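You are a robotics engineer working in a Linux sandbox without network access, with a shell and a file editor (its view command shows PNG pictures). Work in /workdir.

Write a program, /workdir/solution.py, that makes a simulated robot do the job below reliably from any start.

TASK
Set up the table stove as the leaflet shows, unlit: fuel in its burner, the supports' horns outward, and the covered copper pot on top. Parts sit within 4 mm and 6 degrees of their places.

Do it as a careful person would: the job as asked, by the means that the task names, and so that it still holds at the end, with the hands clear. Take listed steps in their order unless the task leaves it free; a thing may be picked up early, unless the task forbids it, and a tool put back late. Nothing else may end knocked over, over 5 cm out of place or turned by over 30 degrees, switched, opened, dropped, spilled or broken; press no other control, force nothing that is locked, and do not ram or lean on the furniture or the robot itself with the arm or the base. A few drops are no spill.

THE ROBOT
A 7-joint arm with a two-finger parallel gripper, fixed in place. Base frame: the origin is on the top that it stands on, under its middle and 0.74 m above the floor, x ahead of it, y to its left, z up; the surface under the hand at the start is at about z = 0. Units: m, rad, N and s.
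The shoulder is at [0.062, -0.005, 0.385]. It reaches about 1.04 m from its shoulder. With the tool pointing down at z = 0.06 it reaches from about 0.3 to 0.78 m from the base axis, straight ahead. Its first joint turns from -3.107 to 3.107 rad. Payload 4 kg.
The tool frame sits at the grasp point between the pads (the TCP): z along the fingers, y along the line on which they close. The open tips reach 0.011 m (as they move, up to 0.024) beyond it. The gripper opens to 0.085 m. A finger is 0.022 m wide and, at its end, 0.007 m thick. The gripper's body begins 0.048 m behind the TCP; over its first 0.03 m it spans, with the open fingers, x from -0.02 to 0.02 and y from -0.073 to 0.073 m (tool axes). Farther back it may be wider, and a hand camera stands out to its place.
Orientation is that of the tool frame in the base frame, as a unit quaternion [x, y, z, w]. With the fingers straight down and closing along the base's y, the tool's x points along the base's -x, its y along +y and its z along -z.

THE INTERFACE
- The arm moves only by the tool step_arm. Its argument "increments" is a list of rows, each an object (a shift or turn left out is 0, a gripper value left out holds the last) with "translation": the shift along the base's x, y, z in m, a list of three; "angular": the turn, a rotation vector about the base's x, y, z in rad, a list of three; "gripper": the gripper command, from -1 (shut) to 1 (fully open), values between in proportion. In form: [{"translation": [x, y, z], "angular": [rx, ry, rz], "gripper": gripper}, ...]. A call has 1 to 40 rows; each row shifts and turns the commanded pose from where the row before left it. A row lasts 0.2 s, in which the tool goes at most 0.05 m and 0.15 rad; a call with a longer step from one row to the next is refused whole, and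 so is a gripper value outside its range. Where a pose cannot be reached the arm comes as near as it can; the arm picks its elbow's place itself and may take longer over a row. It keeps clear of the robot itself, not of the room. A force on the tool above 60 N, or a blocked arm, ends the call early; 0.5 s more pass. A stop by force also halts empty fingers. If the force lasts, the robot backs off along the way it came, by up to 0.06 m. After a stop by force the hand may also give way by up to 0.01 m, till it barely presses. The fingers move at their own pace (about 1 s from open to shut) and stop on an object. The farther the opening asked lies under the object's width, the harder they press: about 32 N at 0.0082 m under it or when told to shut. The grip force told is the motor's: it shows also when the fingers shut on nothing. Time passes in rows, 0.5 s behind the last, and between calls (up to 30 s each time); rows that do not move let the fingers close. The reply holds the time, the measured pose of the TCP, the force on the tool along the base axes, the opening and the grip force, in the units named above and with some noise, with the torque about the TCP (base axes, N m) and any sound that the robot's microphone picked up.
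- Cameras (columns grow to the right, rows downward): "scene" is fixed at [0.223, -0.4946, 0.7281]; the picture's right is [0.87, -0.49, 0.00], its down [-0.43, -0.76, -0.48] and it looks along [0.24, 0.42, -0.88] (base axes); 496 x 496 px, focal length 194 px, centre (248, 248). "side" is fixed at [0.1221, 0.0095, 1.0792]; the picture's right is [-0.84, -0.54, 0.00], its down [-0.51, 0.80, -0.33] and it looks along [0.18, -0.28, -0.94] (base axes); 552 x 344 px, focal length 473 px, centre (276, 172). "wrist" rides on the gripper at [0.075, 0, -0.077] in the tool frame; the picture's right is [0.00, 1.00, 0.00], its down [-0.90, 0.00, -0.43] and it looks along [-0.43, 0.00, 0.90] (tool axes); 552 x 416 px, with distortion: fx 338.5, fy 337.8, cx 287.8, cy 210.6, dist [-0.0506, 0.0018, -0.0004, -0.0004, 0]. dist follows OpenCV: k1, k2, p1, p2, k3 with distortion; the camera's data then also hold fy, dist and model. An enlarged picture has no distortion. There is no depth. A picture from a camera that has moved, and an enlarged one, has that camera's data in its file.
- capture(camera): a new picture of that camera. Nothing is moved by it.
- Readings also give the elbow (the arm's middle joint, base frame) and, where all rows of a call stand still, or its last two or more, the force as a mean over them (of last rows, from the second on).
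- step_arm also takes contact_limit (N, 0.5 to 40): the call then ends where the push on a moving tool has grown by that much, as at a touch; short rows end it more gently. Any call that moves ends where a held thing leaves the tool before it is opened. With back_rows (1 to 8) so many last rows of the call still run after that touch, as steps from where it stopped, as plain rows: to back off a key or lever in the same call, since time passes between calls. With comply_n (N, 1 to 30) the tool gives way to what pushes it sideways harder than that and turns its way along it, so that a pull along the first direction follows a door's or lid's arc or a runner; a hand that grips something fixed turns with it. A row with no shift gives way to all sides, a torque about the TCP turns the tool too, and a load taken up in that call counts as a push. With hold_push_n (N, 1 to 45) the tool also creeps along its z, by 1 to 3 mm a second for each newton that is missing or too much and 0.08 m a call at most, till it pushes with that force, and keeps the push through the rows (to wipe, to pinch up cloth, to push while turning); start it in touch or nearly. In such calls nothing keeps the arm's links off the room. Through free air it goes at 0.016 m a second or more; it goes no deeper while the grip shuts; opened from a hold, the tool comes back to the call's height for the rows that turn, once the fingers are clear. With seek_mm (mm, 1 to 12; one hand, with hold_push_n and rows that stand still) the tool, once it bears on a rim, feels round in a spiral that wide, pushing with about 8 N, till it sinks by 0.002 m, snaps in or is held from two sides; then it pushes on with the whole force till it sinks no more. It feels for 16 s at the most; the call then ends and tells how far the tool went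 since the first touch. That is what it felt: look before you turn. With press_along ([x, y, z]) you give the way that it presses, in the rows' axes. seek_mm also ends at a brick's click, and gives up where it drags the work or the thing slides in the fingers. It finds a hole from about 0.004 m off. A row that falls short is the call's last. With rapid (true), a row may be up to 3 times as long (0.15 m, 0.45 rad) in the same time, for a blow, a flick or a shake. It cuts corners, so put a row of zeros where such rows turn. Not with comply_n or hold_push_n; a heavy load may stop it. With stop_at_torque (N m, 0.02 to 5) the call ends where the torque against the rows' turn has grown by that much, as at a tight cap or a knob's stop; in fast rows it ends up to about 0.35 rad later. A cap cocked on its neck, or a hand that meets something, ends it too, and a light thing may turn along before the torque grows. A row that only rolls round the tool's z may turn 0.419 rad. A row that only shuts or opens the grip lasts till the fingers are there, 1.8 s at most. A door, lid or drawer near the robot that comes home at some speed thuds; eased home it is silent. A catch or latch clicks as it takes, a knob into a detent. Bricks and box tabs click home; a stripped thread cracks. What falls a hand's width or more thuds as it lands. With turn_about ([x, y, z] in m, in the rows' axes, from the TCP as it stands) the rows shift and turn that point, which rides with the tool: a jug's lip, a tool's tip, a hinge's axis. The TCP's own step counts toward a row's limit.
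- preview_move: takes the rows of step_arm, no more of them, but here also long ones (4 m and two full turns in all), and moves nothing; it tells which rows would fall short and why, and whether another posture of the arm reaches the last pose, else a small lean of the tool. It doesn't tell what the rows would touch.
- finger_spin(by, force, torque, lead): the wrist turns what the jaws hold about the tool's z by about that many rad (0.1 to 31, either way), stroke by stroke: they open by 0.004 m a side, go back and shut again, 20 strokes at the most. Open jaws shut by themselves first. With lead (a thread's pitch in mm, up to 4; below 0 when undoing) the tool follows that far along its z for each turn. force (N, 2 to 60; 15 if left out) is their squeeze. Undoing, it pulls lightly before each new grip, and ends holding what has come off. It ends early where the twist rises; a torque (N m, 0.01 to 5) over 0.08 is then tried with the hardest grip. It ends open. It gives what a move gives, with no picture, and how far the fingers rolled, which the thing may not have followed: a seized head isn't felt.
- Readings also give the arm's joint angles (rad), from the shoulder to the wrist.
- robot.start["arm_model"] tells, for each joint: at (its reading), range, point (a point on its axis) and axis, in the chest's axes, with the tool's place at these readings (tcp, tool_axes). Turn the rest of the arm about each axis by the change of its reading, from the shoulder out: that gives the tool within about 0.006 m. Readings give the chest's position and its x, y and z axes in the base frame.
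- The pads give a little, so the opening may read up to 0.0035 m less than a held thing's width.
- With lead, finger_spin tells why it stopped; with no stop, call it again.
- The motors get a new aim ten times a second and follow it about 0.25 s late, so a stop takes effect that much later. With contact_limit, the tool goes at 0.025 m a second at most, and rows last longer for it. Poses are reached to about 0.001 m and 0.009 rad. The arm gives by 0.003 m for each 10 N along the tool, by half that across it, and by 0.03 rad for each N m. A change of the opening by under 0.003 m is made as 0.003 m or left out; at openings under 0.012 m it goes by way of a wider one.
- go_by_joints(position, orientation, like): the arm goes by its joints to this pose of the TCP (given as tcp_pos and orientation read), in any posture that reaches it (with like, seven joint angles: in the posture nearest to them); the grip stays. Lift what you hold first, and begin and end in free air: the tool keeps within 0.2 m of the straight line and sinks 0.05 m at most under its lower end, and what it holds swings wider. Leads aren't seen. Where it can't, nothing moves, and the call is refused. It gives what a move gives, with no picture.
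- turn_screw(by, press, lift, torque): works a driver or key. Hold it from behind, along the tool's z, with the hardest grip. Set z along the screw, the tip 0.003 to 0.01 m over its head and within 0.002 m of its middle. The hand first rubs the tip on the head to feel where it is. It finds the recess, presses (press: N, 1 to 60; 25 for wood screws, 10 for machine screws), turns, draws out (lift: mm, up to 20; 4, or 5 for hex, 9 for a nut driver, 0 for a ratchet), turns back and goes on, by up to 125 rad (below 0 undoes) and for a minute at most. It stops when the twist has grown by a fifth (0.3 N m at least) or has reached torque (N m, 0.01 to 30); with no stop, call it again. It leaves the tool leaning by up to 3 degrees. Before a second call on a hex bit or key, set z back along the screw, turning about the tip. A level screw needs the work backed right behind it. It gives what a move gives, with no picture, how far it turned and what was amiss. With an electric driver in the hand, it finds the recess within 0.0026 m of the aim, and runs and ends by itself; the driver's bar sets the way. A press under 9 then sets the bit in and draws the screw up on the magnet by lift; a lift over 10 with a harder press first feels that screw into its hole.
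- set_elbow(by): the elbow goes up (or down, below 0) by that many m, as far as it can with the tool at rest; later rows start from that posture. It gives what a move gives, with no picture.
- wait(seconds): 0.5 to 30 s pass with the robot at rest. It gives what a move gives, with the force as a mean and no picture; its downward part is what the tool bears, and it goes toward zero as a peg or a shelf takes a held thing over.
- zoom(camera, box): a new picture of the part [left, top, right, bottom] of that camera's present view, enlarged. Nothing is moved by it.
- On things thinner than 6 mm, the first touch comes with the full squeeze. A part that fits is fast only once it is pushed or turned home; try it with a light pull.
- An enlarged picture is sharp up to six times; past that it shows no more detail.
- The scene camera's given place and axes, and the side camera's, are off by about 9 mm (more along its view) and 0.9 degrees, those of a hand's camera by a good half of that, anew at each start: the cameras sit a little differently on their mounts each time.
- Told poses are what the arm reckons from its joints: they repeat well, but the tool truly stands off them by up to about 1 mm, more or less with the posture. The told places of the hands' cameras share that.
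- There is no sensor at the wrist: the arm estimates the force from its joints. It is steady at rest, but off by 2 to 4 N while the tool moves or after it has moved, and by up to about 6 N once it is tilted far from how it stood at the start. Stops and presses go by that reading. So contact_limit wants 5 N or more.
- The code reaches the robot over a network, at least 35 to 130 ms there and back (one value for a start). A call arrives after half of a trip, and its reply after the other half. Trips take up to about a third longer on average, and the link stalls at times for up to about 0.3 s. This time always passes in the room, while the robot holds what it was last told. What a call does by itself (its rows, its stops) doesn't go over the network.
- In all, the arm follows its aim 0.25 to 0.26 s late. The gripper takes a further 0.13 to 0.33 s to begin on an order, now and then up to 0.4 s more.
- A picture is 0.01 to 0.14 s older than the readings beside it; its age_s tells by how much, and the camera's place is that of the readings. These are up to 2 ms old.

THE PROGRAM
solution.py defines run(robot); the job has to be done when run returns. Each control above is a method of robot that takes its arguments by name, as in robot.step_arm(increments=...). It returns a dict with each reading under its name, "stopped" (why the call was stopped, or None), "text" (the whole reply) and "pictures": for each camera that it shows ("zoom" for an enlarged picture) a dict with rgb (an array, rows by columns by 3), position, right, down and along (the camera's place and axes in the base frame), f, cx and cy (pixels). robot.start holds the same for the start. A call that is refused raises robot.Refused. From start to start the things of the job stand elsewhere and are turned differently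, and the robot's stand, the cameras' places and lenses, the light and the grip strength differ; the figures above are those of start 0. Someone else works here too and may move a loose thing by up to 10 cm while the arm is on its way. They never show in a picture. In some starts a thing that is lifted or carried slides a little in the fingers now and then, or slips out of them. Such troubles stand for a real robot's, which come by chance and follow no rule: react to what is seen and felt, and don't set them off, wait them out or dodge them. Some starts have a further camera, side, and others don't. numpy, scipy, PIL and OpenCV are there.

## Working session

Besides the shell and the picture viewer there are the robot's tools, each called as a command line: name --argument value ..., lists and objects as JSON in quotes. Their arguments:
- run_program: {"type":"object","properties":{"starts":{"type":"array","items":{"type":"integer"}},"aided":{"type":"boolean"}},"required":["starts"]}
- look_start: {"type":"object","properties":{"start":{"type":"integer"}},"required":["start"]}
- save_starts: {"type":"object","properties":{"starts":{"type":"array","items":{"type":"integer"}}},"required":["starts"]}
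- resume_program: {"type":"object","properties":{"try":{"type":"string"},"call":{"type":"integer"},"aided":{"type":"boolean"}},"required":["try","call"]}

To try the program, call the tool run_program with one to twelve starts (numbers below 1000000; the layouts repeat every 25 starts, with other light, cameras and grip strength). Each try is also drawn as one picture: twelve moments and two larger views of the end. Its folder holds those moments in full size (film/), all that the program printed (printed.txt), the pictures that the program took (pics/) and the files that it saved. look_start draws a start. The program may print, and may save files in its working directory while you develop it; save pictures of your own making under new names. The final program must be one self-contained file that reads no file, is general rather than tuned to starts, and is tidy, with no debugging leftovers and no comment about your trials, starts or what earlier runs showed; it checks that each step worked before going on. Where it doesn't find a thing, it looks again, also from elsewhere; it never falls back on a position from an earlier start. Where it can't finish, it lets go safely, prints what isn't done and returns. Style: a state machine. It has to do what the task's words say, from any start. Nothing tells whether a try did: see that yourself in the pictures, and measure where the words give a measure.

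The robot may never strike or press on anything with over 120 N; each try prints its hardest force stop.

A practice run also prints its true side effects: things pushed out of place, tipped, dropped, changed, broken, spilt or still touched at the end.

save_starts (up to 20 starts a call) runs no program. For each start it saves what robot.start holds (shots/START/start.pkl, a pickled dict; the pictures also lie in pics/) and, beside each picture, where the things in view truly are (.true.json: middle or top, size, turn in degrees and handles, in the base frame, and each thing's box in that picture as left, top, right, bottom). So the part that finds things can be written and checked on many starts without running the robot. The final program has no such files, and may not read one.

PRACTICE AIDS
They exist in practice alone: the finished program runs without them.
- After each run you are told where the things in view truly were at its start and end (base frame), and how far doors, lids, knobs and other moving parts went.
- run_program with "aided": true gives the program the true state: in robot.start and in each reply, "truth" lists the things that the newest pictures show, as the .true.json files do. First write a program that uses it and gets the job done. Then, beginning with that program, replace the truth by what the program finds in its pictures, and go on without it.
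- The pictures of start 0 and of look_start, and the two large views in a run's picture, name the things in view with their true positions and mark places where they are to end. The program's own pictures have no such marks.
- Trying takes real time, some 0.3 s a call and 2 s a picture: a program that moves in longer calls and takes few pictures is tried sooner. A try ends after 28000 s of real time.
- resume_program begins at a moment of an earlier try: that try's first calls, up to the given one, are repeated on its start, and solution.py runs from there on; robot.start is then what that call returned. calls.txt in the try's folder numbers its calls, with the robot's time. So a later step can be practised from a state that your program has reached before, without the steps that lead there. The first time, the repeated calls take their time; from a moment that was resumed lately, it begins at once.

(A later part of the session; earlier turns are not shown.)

View /workdir/v/a.png

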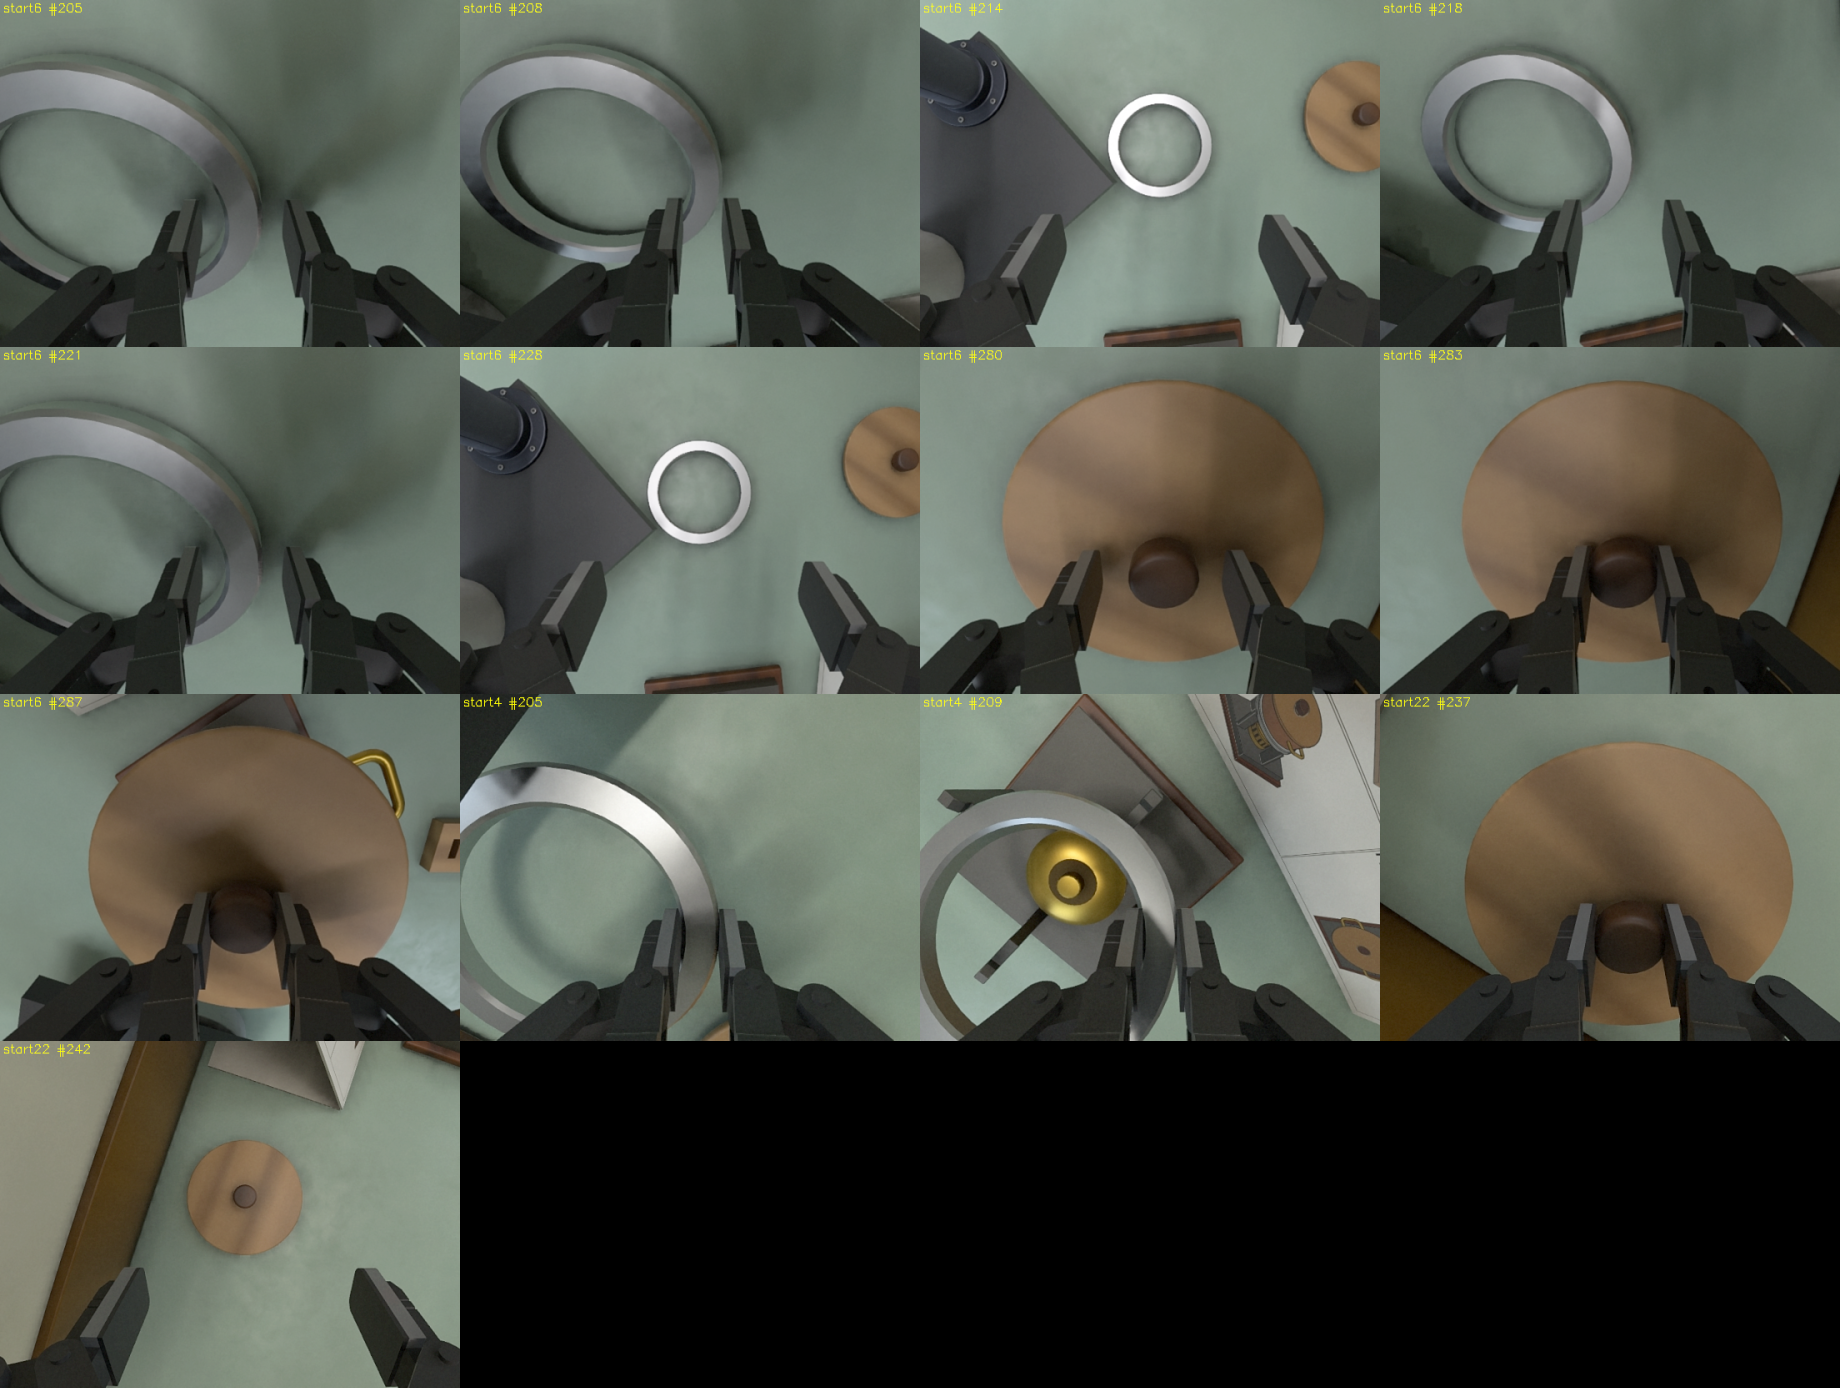

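```bash
cd /workdir && ls && wc -l src/*.py && cat build.sh && cat src/a_geometry.py src/b_parts.py
```

```text
ba.py
build.sh
cal.pkl
cal2.npy
cam.py
col.pkl
common.py
devhead.py
devtail.py
dims.py
dv.py
lg.py
m2.py
mont.py
nt.py
pics
pics.py
prof.out
prog.py
replay.py
rp.py
runs
shots
snap12.pkl
solution.py
src
start0
sup.pkl
t.py
t_pot.py
v
  264 src/a_geometry.py
   61 src/b_parts.py
  135 src/c_hand.py
  354 src/d_vision.py
  135 src/e_plan.py
  422 src/f_job.py
 1371 total
#!/bin/bash
# build.sh [dev]: joins src/*.py into prog.py (for offline tests) and solution.py
cd /workdir; cat src/*.py > prog.py
if [ "$1" = dev ]; then cat prog.py devtail.py > solution.py; elif [ "$1" = final ]; then cp prog.py solution.py; fi
"""Sets up the table stove: fuel cup, fuel, flame spreader, supports, trivet ring, pot and lid.

Parts are found by fitting their known shapes to the wrist camera's pictures, on the table, in the
hand and in place. Lengths are in mm, angles in rad, and poses are 4 x 4 matrices in the base frame.
"""
import dataclasses
import functools
import itertools

import cv2
import numpy as np
from scipy.spatial.transform import Rotation

DEG = np.pi / 180


# ---------------------------------------------------------------- poses

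def at(x=0.0, y=0.0, z=0.0):
    pose = np.eye(4)
    pose[:3, 3] = x, y, z
    return pose


def turn(x=0.0, y=0.0, z=0.0):
    pose = np.eye(4)
    pose[:3, :3] = cv2.Rodrigues(np.array([x, y, z], float))[0]
    return pose


def offset(six):
    return at(*six[:3]) @ turn(*six[3:])


def inverse(pose):
    back = np.eye(4)
    back[:3, :3] = pose[:3, :3].T
    back[:3, 3] = -pose[:3, 3] @ pose[:3, :3]
    return back


def apply(pose, points):
    return points @ pose[:3, :3].T + pose[:3, 3]


def rotation_of(pose):
    return Rotation.from_matrix(pose[:3, :3]).as_rotvec()


def heading(pose):
    return np.arctan2(pose[1, 0], pose[0, 0])


def turned_like(pose, model):
    """The pose, turned by quarter turns about its z to face as nearly as it can like the model."""
    return pose @ turn(z=np.round((heading(model) - heading(pose)) / (np.pi / 2)) * np.pi / 2)


def length(vectors):
    return np.linalg.norm(vectors, axis=-1)


def unit(vectors):
    return vectors / np.maximum(length(vectors), 1e-9)[..., None]


def wrap(angle):
    return (angle + np.pi) % (2 * np.pi) - np.pi


def alike(a, b, distance, angle):
    return length(a[:3, 3] - b[:3, 3]) < distance and length(rotation_of(a @ inverse(b))) < angle


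def between(a, b):
    return np.arccos(np.clip(a @ b, -1, 1))


# ---------------------------------------------------------------- shapes

def segment(a, b, step):
    """Points along a straight edge, each with the piece of the edge that it stands for."""
    a, b = np.asarray(a, float), np.asarray(b, float)
    count = max(int(length(b - a) / step), 1)
    points = a + np.outer((np.arange(count) + 1) / (count + 1), b - a)
    return np.hstack([points, np.tile((b - a) / (count + 1), (count, 1))])


def circle(radius, z, step):
    angle = np.linspace(0, 2 * np.pi, max(int(2 * np.pi * radius / step), 8), endpoint=False)
    cos, sin, zero = np.cos(angle), np.sin(angle), 0 * angle
    arc = 2 * np.pi * radius / len(angle)
    return np.stack([radius * cos, radius * sin, z + zero, -arc * sin, arc * cos, zero], 1)


def carry_edges(pose, edges):
    return np.hstack([apply(pose, edges[:, :3]), edges[:, 3:] @ pose[:3, :3].T])


class Solid:
    """A body of one material, made from a flat outline."""

    def __init__(self, material, outline):
        self.material = material
        self.outline = np.array(outline, float)
        self.low, self.high = self.outline.min(0) - 4, self.outline.max(0) + 4
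        self.cell = max(0.2, (self.high - self.low).max() / 500)
        grid = np.stack(np.meshgrid(*(np.arange(a, b + self.cell, self.cell)
                                      for a, b in zip(self.low, self.high)), indexing='ij'), -1)
        nearest, inside = np.inf, False
        for a, b in self.sides():
            along = np.clip((grid - a) @ (b - a) / ((b - a) @ (b - a)), 0, 1)
            if self.is_face(a, b):
                nearest = np.minimum(nearest, length(grid - a - along[..., None] * (b - a)))
            if a[1] != b[1]:
                crossing = a[0] + (grid[..., 1] - a[1]) * (b[0] - a[0]) / (b[1] - a[1])
                inside = inside ^ (((a[1] > grid[..., 1]) != (b[1] > grid[..., 1])) & (grid[..., 0] < crossing))
        self.field = np.where(inside, -nearest, nearest)

    def sides(self):
        return zip(self.outline, np.roll(self.outline, -1, 0))

    def is_face(self, a, b):
        return True

    def flat_distance(self, u, v):
        near_u, near_v = np.clip(u, self.low[0], self.high[0]), np.clip(v, self.low[1], self.high[1])
        inner = self.field[((near_u - self.low[0]) / self.cell + 0.5).astype(int),
                           ((near_v - self.low[1]) / self.cell + 0.5).astype(int)]
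        return inner + np.hypot(u - near_u, v - near_v)


class Turned(Solid):
    """An outline (radius, z), anticlockwise, turned round z.

    Of its corners, the `rims` show as edges from any side, the `soft` ones only against what lies behind them.
    """

    def __init__(self, material, outline, rims=(), soft=()):
        super().__init__(material, outline)
        self.rims, self.soft = rims, soft

    def is_face(self, a, b):
        return a[0] > 0 or b[0] > 0

    def distance(self, points):
        return self.flat_distance(np.maximum(np.hypot(points[..., 0], points[..., 1]), 0.2), points[..., 2])

    def skin(self, step):
        return np.vstack([circle(r, z, step)[:, :3] for a, b in self.sides() if self.is_face(a, b)
                          for r, z in segment(a, b, step)[:, :2]])

    def corners(self, step):
        return np.vstack([circle(r, z, step)[:, :3] for r, z in self.outline if r > 0])

    def edges(self, eye, step):
        found = [circle(*self.outline[k], step) for k in self.rims]
        for k in self.soft:
            rim, (radius, z) = circle(*self.outline[k], step), self.outline[k]
            sight = np.stack([z - eye[2] + 0 * rim[:, 0], rim[:, :2] @ eye[:2] / radius - radius], 1)
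            found.append(rim[(sight @ np.diff(self.outline[k - 1:k + 2], axis=0).T).prod(1) < 0])
        for a, b in self.sides():
            if b[1] - a[1] > 5:
                grazing = (a[0] + (b[0] - a[0]) / (b[1] - a[1]) * (eye[2] - a[1])) / (np.hypot(*eye[:2]) + 1e-6)
                for side in (-1, 1) if abs(grazing) < 0.95 else ():
                    swing = turn(z=np.arctan2(eye[1], eye[0]) + side * np.arccos(grazing))
                    found.append(segment(*apply(swing, np.array([[a[0], 0, a[1]], [b[0], 0, b[1]]])), step))
        return np.vstack(found or [np.zeros((0, 6))])


class Slab(Solid):
    """An outline (x, z) drawn out along y, between the two ends."""

    def __init__(self, material, outline, ends):
        super().__init__(material, outline)
        self.ends = ends

    def distance(self, points):
        flat = self.flat_distance(points[..., 0], points[..., 2])
        across = np.maximum(self.ends[0] - points[..., 1], points[..., 1] - self.ends[1])
        return np.hypot(np.maximum(flat, 0), np.maximum(across, 0)) + np.minimum(np.maximum(flat, across), 0)

    def skin(self, step):
        rim = np.vstack([segment(a, b, step)[:, :2] for a, b in self.sides()])
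        face = np.array(list(itertools.product(*(segment([a], [b], step)[:, 0]
                                                 for a, b in zip(self.outline.min(0), self.outline.max(0))))))
        face = face[self.flat_distance(*face.T) < -1]
        return np.vstack([np.insert(rim, 1, y, 1) for y in segment(self.ends[:1], self.ends[1:], step)[:, 0]]
                         + [np.insert(face, 1, y, 1) for y in self.ends])

    def corners(self, step):
        return np.vstack([self.edges(None, step)[:, :3]] + [np.insert(self.outline, 1, y, 1) for y in self.ends])

    def edges(self, eye, step):
        found = []
        for a, b in self.sides():
            found.append(segment(*(np.insert(a, 1, y) for y in self.ends), step))
            found += [segment(np.insert(a, 1, y), np.insert(b, 1, y), step) for y in self.ends]
        return np.vstack(found)


def box(material, x, y, z):
    return Slab(material, [(x[0], z[0]), (x[1], z[0]), (x[1], z[1]), (x[0], z[1])], y)


class Moved:
    """A solid at another pose."""

    def __init__(self, solid, pose):
        self.solid, self.pose, self.back, self.material = solid, pose, inverse(pose), solid.material

    def distance(self, points):
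        return self.solid.distance(apply(self.back, points))

    def skin(self, step):
        return apply(self.pose, self.solid.skin(step))

    def corners(self, step):
        return apply(self.pose, self.solid.corners(step))

    def edges(self, eye, step):
        return carry_edges(self.pose, self.solid.edges(apply(self.back, eye), step))


class Shape:
    """Solids that make up one thing, with further straight edges drawn on it. Its origin is under its middle.

    It looks the same again after a turn by `period` about its z; a round shape has the period 0.
    """

    def __init__(self, name, period, solids, marks=()):
        self.name, self.period, self.solids, self.marks = name, period, solids, marks
        self.material = solids[0].material
        self.corners = np.vstack([solid.corners(6) for solid in solids])
        self.outline = self.corners[::max(len(self.corners) // 60, 1)]
        self.height = self.corners[:, 2].max()
        self.radius = length(self.corners[:, :2]).max()
        self.middle = np.array([0, 0, self.height / 2])
        self.reach = length(self.corners - self.middle).max()
        self.skins = [(solid.material, solid.skin(self.reach / 8)) for solid in solids]

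    def plus(self, other, pose):
        return Shape(self.name, 2 * np.pi, self.solids + [Moved(solid, pose) for solid in other.solids], self.marks)

    def distance(self, points):
        return np.min([solid.distance(points) for solid in self.solids], 0)

    def edges(self, eye, step):
        return np.vstack([solid.edges(eye, step) for solid in self.solids]
                         + [segment(a, b, step) for a, b in self.marks])


class Thing:
    """A shape and where it is."""

    def __init__(self, shape, pose):
        self.shape, self.pose = shape, pose

    @property
    def middle(self):
        return apply(self.pose, self.shape.middle)

    def distance(self, points):
        return self.shape.distance(apply(inverse(self.pose), points))


# ---------------------------------------------------------------- the kit

PLATE_TOP = 33.8


def slot_marks():
    corners = np.array([(53, -5, PLATE_TOP), (77, -5, PLATE_TOP), (77, 5, PLATE_TOP), (53, 5, PLATE_TOP)])
    return [apply(turn(z=k * np.pi / 2), corners[[i - 1, i]]) for k in range(4) for i in range(4)]


def pot_handles():
    half = [(99.2, -17.3), (71, -20), (71, -25), (100.2, -22.3), (104.2, -18.3)]
    wire = Slab('brass', half + [(x, -y) for x, y in reversed(half)], (-0.5, 0.5))
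    return [Moved(wire, at(z=45.3) @ turn(z=side) @ turn(x=np.pi / 2)) for side in (0, np.pi)]


BASE = Shape('stove base', np.pi / 2, [
    box('iron', (-83.5, 83.5), (-83.5, 83.5), (11.6, PLATE_TOP)),
    box('walnut', (-95, 95), (-95, 95), (1.3, 11.6)),
    Turned('iron', [(27.4, PLATE_TOP), (31, PLATE_TOP), (31, 39.6), (27.4, 39.6)], (2, 3))], slot_marks())
CUP = Shape('fuel cup', 0, [
    Turned('steel', [(0, 0), (25, 0), (25, 24), (22, 24), (22, 9.3), (0, 9.3)], (1, 2, 3))])
BLOCK = Shape('fuel block', 0, [
    Turned('pink', [(0, 0), (17.3, 0), (18.3, 1), (18.3, 25.3), (17.2, 27), (0, 27)], (2, 3))])
SPREADER = Shape('flame spreader', 0, [
    Turned('brass', [(32, 0), (35, 0), (35, 36), (16.1, 43.3), (7.4, 43.3), (7.4, 52), (0, 52), (0, 41), (16, 41),
                     (32, 34)], (1, 2, 3, 5))])
SUPPORT = Shape('pot support', 2 * np.pi, [
    Slab('iron', [(-11.65, 0), (9.65, 0), (9.65, 16.9), (15.8, 16.9), (15.6, 88), (9.7, 88), (5.7, 83), (5.7, 78),
                  (-15.5, 78), (-14.6, 16.9), (-11.65, 16.9)], (-3.55, 3.55))])
RING = Shape('trivet ring', 0, [
    Turned('steel', [(54, 0), (69.9, 0), (69.9, 11.6), (67.95, 14), (55.2, 14), (54, 12.8)], (2, 3, 4))])
POT = Shape('copper pot', np.pi, [
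    Turned('copper', [(0, 0), (52, 0), (52, 9), (61, 9), (66.5, 14), (74.4, 56), (70.7, 56), (62.8, 17), (48.2, 11.6),
                      (46.3, 3.8), (0, 3.8)], (5, 6, 7, 8, 9)),
    *pot_handles()])
LID = Shape('wooden pot lid', 0, [
    Turned('beech', [(0, 0), (67, 0), (67, 6.3), (75.2, 6.3), (75.2, 13.6), (0, 13.6)], soft=(3, 4)),
    Turned('walnut', [(0, 13.6), (11, 13.6), (14.7, 21.9), (14.7, 31.8), (13.5, 34), (0, 34)], (4,), soft=(2, 3))])
LEAFLET = Shape('leaflet', 2 * np.pi, [Slab('paper', [(-96.5, 0), (96, 0), (55, 265)], (-210, 210))])
RACK = Shape('support holder', np.pi, [box('beech', (-30, 30), (-85, 85), (0.7, 22))])
RACK_SLOTS = [at(1, y, 6.5) for y in (-63, -21, 21, 63)]
STOVE_SLOTS = [turn(z=k * np.pi / 2) @ at(66, 0, 18.3) for k in range(4)]
STAND = Shape('robot stand', 2 * np.pi, [box('iron', (-100, 122), (-122, 222), (0, 102))])
WALL = Shape('wall', 2 * np.pi, [box('paper', (95, 400), (-1500, 1500), (0, 1200))])


def rack_with(slots):
    shape = RACK
    for slot in slots:
        shape = shape.plus(SUPPORT, slot)
    return shape


def rests(shape, ground):
    """The poses in which a part may come to rest on level ground."""
    turns = {SUPPORT: (90, -90), CUP: (0, 90, 180), BLOCK: (0, 90), SPREADER: (0, 90)}.get(shape, (0,))
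    tipped = [turn(x=angle * DEG) for angle in turns]
    return [at(z=ground - apply(pose, shape.corners)[:, 2].min()) @ pose for pose in tipped]
```

```bash
cd /workdir && cat src/c_hand.py src/e_plan.py
```

```text
# ---------------------------------------------------------------- the arm and its hand

OPEN = 85.0
SHOULDER_POINT, UPPER_ARM, FOREARM, WRIST_TO_TOOL = np.array([60.0, 0, 385]), 420.8, 314.3, 309.5
JOINT_LOW = np.array([-2.6, 0.03, -1.5, 0.3, -2.0, 0.2, -2.9])
JOINT_HIGH = np.array([1.6, 2.1, 1.5, 2.5, 2.0, 2.0, 2.9])
HAND_BOXES = np.array([[(-38, -38, -98), (38, 38, -70)], [(-55, -25, -115), (-30, 25, -70)],
                       [(40, -23, -115), (104, 23, -70)], [(30, -48, -165), (86, 48, -118)]])


def tip_reach(width):
    """How far the finger tips stand beyond the tool's point at this opening."""
    return -32.6 + np.sqrt(57.1 ** 2 - (width / 2 - 5.6) ** 2)


def finger_boxes(width):
    """The finger on the +y side as boxes (low corner, high corner) in the tool frame."""
    pad, tip = width / 2, tip_reach(width)
    return np.array([[(-11, pad, tip - 37.5), (11, pad + 7, tip)],
                     [(-8, pad + 7, tip - 40), (8, pad + 13, tip - 6)],
                     [(-19.5, pad, tip - 60), (19.5, pad + 33, tip - 43)],
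                     [(-19.5, 0, -98), (19.5, 63 + 10 * width / OPEN, -48)]])


def finger_distance(points, width):
    mirrored = np.stack([points[..., 0], np.abs(points[..., 1]), points[..., 2]], -1)
    return np.min([np.maximum(low - mirrored, mirrored - high).max(-1) for low, high in finger_boxes(width)], 0)


def box_points(low, high, step):
    axes = [np.linspace(a, b, int((b - a) / step) + 2) for a, b in zip(low, high)]
    points = np.array(list(itertools.product(*axes)))
    return points[((points == low) | (points == high)).any(1)]


@functools.lru_cache(maxsize=None)
def hand_points(width):
    """Points on the hand's and the wrist's surface in the tool frame, at an opening in whole mm."""
    finger = np.vstack([box_points(low, high, step) for (low, high), step in zip(finger_boxes(width), (6, 9, 14, 20))])
    body = [box_points(low, high, 22) for low, high in HAND_BOXES]
    wrist = [circle(48, -z, 25)[:, :3] for z in range(95, 360, 33)]
    return np.vstack([finger, finger * [1, -1, 1], *body, *wrist])


def facing(yaw, tilt=0.0):
    """The tool pointing down with its camera toward `yaw`; a tilt swings the fingers toward the camera's side."""
    return turn(z=yaw) @ turn(y=-tilt) @ turn(x=np.pi)


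def azimuth(point):
    return np.arctan2(point[1] - SHOULDER_POINT[1], point[0] - SHOULDER_POINT[0])


def around_arm(radius, angle):
    return np.array([SHOULDER_POINT[0] + radius * np.cos(angle), SHOULDER_POINT[1] + radius * np.sin(angle), 0])


def tool_pose(joints):
    elbow = at(*SHOULDER_POINT) @ turn(z=joints[0]) @ turn(y=joints[1]) @ turn(z=-joints[2]) @ at(z=UPPER_ARM)
    wrist = elbow @ turn(y=joints[3]) @ at(z=FOREARM) @ turn(z=-joints[4]) @ turn(y=joints[5])
    return wrist @ turn(z=np.pi - joints[6]) @ at(z=WRIST_TO_TOOL)


def postures(pose):
    """Joint angles that give the tool this pose, those with the elbow highest first."""
    span = pose[:3, 3] - WRIST_TO_TOOL * pose[:3, 2] - SHOULDER_POINT
    far, line = length(span), unit(span)
    bend = np.arccos(np.clip((far ** 2 - UPPER_ARM ** 2 - FOREARM ** 2) / (2 * UPPER_ARM * FOREARM), -1, 1))
    if not JOINT_LOW[3] <= bend <= JOINT_HIGH[3]:
        return
    rise = np.arccos((far ** 2 + UPPER_ARM ** 2 - FOREARM ** 2) / (2 * far * UPPER_ARM))
    up = unit(np.array([0, 0, 1]) - line * line[2])
    side = np.cross(line, up)
    for swivel in (0, 0.2, -0.2, 0.45, -0.45):
        upper = line * np.cos(rise) + np.sin(rise) * (up * np.cos(swivel) + side * np.sin(swivel))
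        first, second = np.arctan2(upper[1], upper[0]), np.arccos(upper[2])
        axes = turn(z=first) @ turn(y=second)
        fore = (span - UPPER_ARM * upper) @ axes[:3, :3]
        third = -np.arctan2(fore[1], fore[0])
        rest = (axes @ turn(z=-third) @ turn(y=bend)).T @ pose
        fifth, sixth = -np.arctan2(rest[1, 2], rest[0, 2]), np.arccos(np.clip(rest[2, 2], -1, 1))
        seventh = wrap(np.pi - heading((turn(z=-fifth) @ turn(y=sixth)).T @ rest))
        joints = np.array([first, second, third, bend, fifth, sixth, seventh])
        if (JOINT_LOW <= joints).all() and (joints <= JOINT_HIGH).all():
            yield joints


def posture(pose):
    return next(postures(pose), None)


class Trouble(Exception):
    """Something didn't go as planned."""


class Arm:
    """The robot's controls in mm and poses, with its latest readings."""

    def __init__(self, robot):
        self.robot = robot
        self.note(robot.start)

    def note(self, reply):
        self.pose = at(*np.multiply(reply['tcp_pos'], 1000)) @ turn(*Rotation.from_quat(reply['orientation']).as_rotvec())
        self.joints = np.array(reply['joint angles'])
        self.width = 1000 * reply['width']
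        self.stopped = reply.get('stopped')

    def swing(self, goal):
        """Goes to a pose by the joints."""
        for joints in postures(goal):
            try:
                self.note(self.robot.go_by_joints(position=(goal[:3, 3] / 1000).tolist(), like=joints.tolist(),
                                                  orientation=Rotation.from_matrix(goal[:3, :3]).as_quat().tolist()))
            except self.robot.Refused:
                continue
            if self.stopped:
                raise Trouble(self.stopped)
            return
        raise Trouble('the arm finds no way there')

    def slide(self, goal, pace=15.0, **feeling):
        """Goes straight to a pose, by at most `pace` in a row."""
        shift, swing = goal[:3, 3] - self.pose[:3, 3], rotation_of(goal @ inverse(self.pose))
        count = min(int(max(length(shift) / pace, length(swing) / 0.06)) + 1, 40)
        row = {'translation': (shift / count / 1000).tolist(), 'angular': (swing / count).tolist()}
        self.note(self.robot.step_arm(increments=[row] * count, **feeling))

    def grip(self, width):
        self.note(self.robot.step_arm(increments=[{'gripper': float(np.clip(2 * width / OPEN - 1, -1, 1))}]))

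    def picture(self, camera):
        return self.robot.capture(camera=camera)['pictures'][camera]


# ---------------------------------------------------------------- the leaflet's steps

@dataclasses.dataclass(frozen=True)
class Step:
    """How one part is held and where it goes. Heights of the grip count from the part's underside."""
    shape: Shape
    seats: list            # its poses on the stove that will do
    entry: float           # how far above its seat it begins to go in
    play: float            # how far off the middle it may be held as it goes in
    width: float           # between the pads, holding it
    opening: float         # between the pads, before and after
    pinch: float           # the height of the middle of the grip
    tips: float            # the least height of the finger tips
    wall: float = 0.0      # the radius of the wall that it is held by, if it is
    flare: float = 0.0     # how far that wall leans out
    tilts: tuple = (0, 12, 22, 32, 42)


def turned_seats(height, yaws=range(0, 360, 15)):
    return [at(z=height) @ turn(z=yaw * DEG) for yaw in yaws]


STEPS = [
    Step(CUP, turned_seats(34), entry=7, play=0.7, width=50, opening=70, pinch=18, tips=10),
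    Step(BLOCK, turned_seats(43.5), entry=15, play=0.9, width=37, opening=56, pinch=23, tips=17),
    Step(SPREADER, turned_seats(34), entry=30, play=0.6, width=70, opening=OPEN, pinch=26, tips=14),
    *[Step(SUPPORT, STOVE_SLOTS, entry=15.5, play=0.4, width=32, opening=48, pinch=68, tips=58)] * 4,
    Step(RING, turned_seats(96.3), entry=10, play=0.7, width=16, opening=38, pinch=8, tips=2, wall=62, tilts=(0, 10, 20)),
    Step(POT, turned_seats(101, (90, 270)), entry=9.5, play=0.8, width=5, opening=30, pinch=44, tips=30, wall=70,
         flare=10.5 * DEG, tilts=(0, 12, 22, 32)),
    Step(LID, turned_seats(150), entry=7, play=0.8, width=30, opening=56, pinch=26.5, tips=16),
]
APPROACH = 70.0


def grasps(step):
    """Tool poses, in the part's frame, that hold it."""
    for tilt in sorted({side * tilt * DEG for tilt in step.tilts for side in (1, -1)}):
        depth = max((step.pinch - step.tips - 11 * abs(np.sin(tilt))) / np.cos(tilt), 4)
        behind = at(z=depth - tip_reach(step.width))
        if step.wall:
            for yaw, side in itertools.product(np.arange(0, 360, 15) * DEG, (1, -1)):
                yield turn(z=yaw) @ at(step.wall, 0, step.pinch) @ turn(y=step.flare) @ facing(side * np.pi / 2, tilt) @ behind
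        else:
            for yaw in (90, 270) if step.shape is SUPPORT else range(0, 360, 15):
                yield at(z=step.pinch) @ facing(yaw * DEG, tilt) @ behind


def clearance(points, things):
    """How near the points come to the things and to the table, up to 40 mm; the last axis but one is searched."""
    gaps = np.minimum(points[..., 2], 40.0)
    for thing in things:
        near = length(points - thing.middle) < thing.shape.reach + 40
        if near.any():
            gaps[near] = np.minimum(gaps[near], thing.distance(points[near]))
    return gaps.min(-1)


def along_way(points, start, end):
    """The tool's points at poses between two that lie close together."""
    count = int(length(end[:3, 3] - start[:3, 3]) / 8) + 2
    return np.linspace(apply(start, points), apply(end, points), count)


def awkwardness(pose, joints, before):
    """What a pose costs: the way to it, a leaning hand, and joints near their ends."""
    spare = np.minimum(joints - JOINT_LOW, JOINT_HIGH - joints)[[1, 3, 5, 6]]
    return (0.4 * np.abs(joints - before).max() + 6 * between(pose[:3, 2], [0, 0, -1]) ** 2 + 2 * abs(joints[2])
            + 4 * np.maximum(0.25 - spare, 0).sum())


def cheapest(options, rate, enough):
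    """The option with the least sum of its own cost, given beside it, and of a further one that is slow to reckon.

    The search ends once `enough` options have proved possible.
    """
    best, least = None, np.inf
    for cost, option in sorted(options, key=lambda entry: entry[0]):
        if cost >= least or not enough:
            break
        cost += rate(option)
        enough -= cost < np.inf
        if cost < least:
            best, least = option, cost
    return best, least


def tightness(gap, least):
    return np.inf if gap < least else 12 / (gap + 2)


def plan_route(arm, goal, points, things, floor):
    """Poses that lead the tool's points to the goal, clear of the things and, between the ends, above the floor."""

    def is_clear(start, end, wanted):
        count = int(np.abs(end - start).max() / 0.035) + 2
        gaps = clearance(np.array([apply(tool_pose(joints), points) for joints in np.linspace(start, end, count)]), things)
        return gaps.min() > min(wanted, gaps[0], gaps[-1]) - 2

    def raised(pose, height):
        lift = height - apply(pose, points)[:, 2].min()
        if lift < 4:
            return pose
        inward = unit(around_arm(450, azimuth(pose[:3, 3])) - pose[:3, 3] * [1, 1, 0])
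        for pull in (0, 25, 50, 100):
            higher = at(*(inward * pull + [0, 0, lift])) @ pose
            if posture(higher) is not None and clearance(apply(higher, points), things) > 5:
                return higher
        return None

    def crossing(start, end, first, last):
        change = np.abs(last - first)
        count = int(max(change[0] / 1.0, change[3] / 0.6)) + 1
        poses = [tool_pose(first + (last - first) * k / count) for k in range(1, count)]
        for pose, height in zip(poses, np.linspace(start[2, 3], end[2, 3], count + 1)[1:]):
            pose[2, 3] = max(pose[2, 3], height)
        return [pose for pose in poses if posture(pose) is not None] + [end]

    if posture(goal) is None:
        return None
    if length(goal[:2, 3] - arm.pose[:2, 3]) < 50 and is_clear(arm.joints, posture(goal), 15):
        return [goal]
    for height in floor + np.array([0, 25, 50, 90, 140, 200]):
        start, end = raised(arm.pose, height), raised(goal, height)
        if start is None or end is None:
            continue
        legs = [] if start is arm.pose else [(start, 5)]
        legs += [(pose, 22) for pose in crossing(start, end, posture(start) if legs else arm.joints, posture(end))]
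        legs += [] if end is goal else [(goal, 5)]
        joints = [arm.joints] + [posture(pose) for pose, _ in legs]
        if all(is_clear(a, b, wanted) for a, b, (_, wanted) in zip(joints, joints[1:], legs)):
            return [pose for pose, _ in legs]
    return None
```

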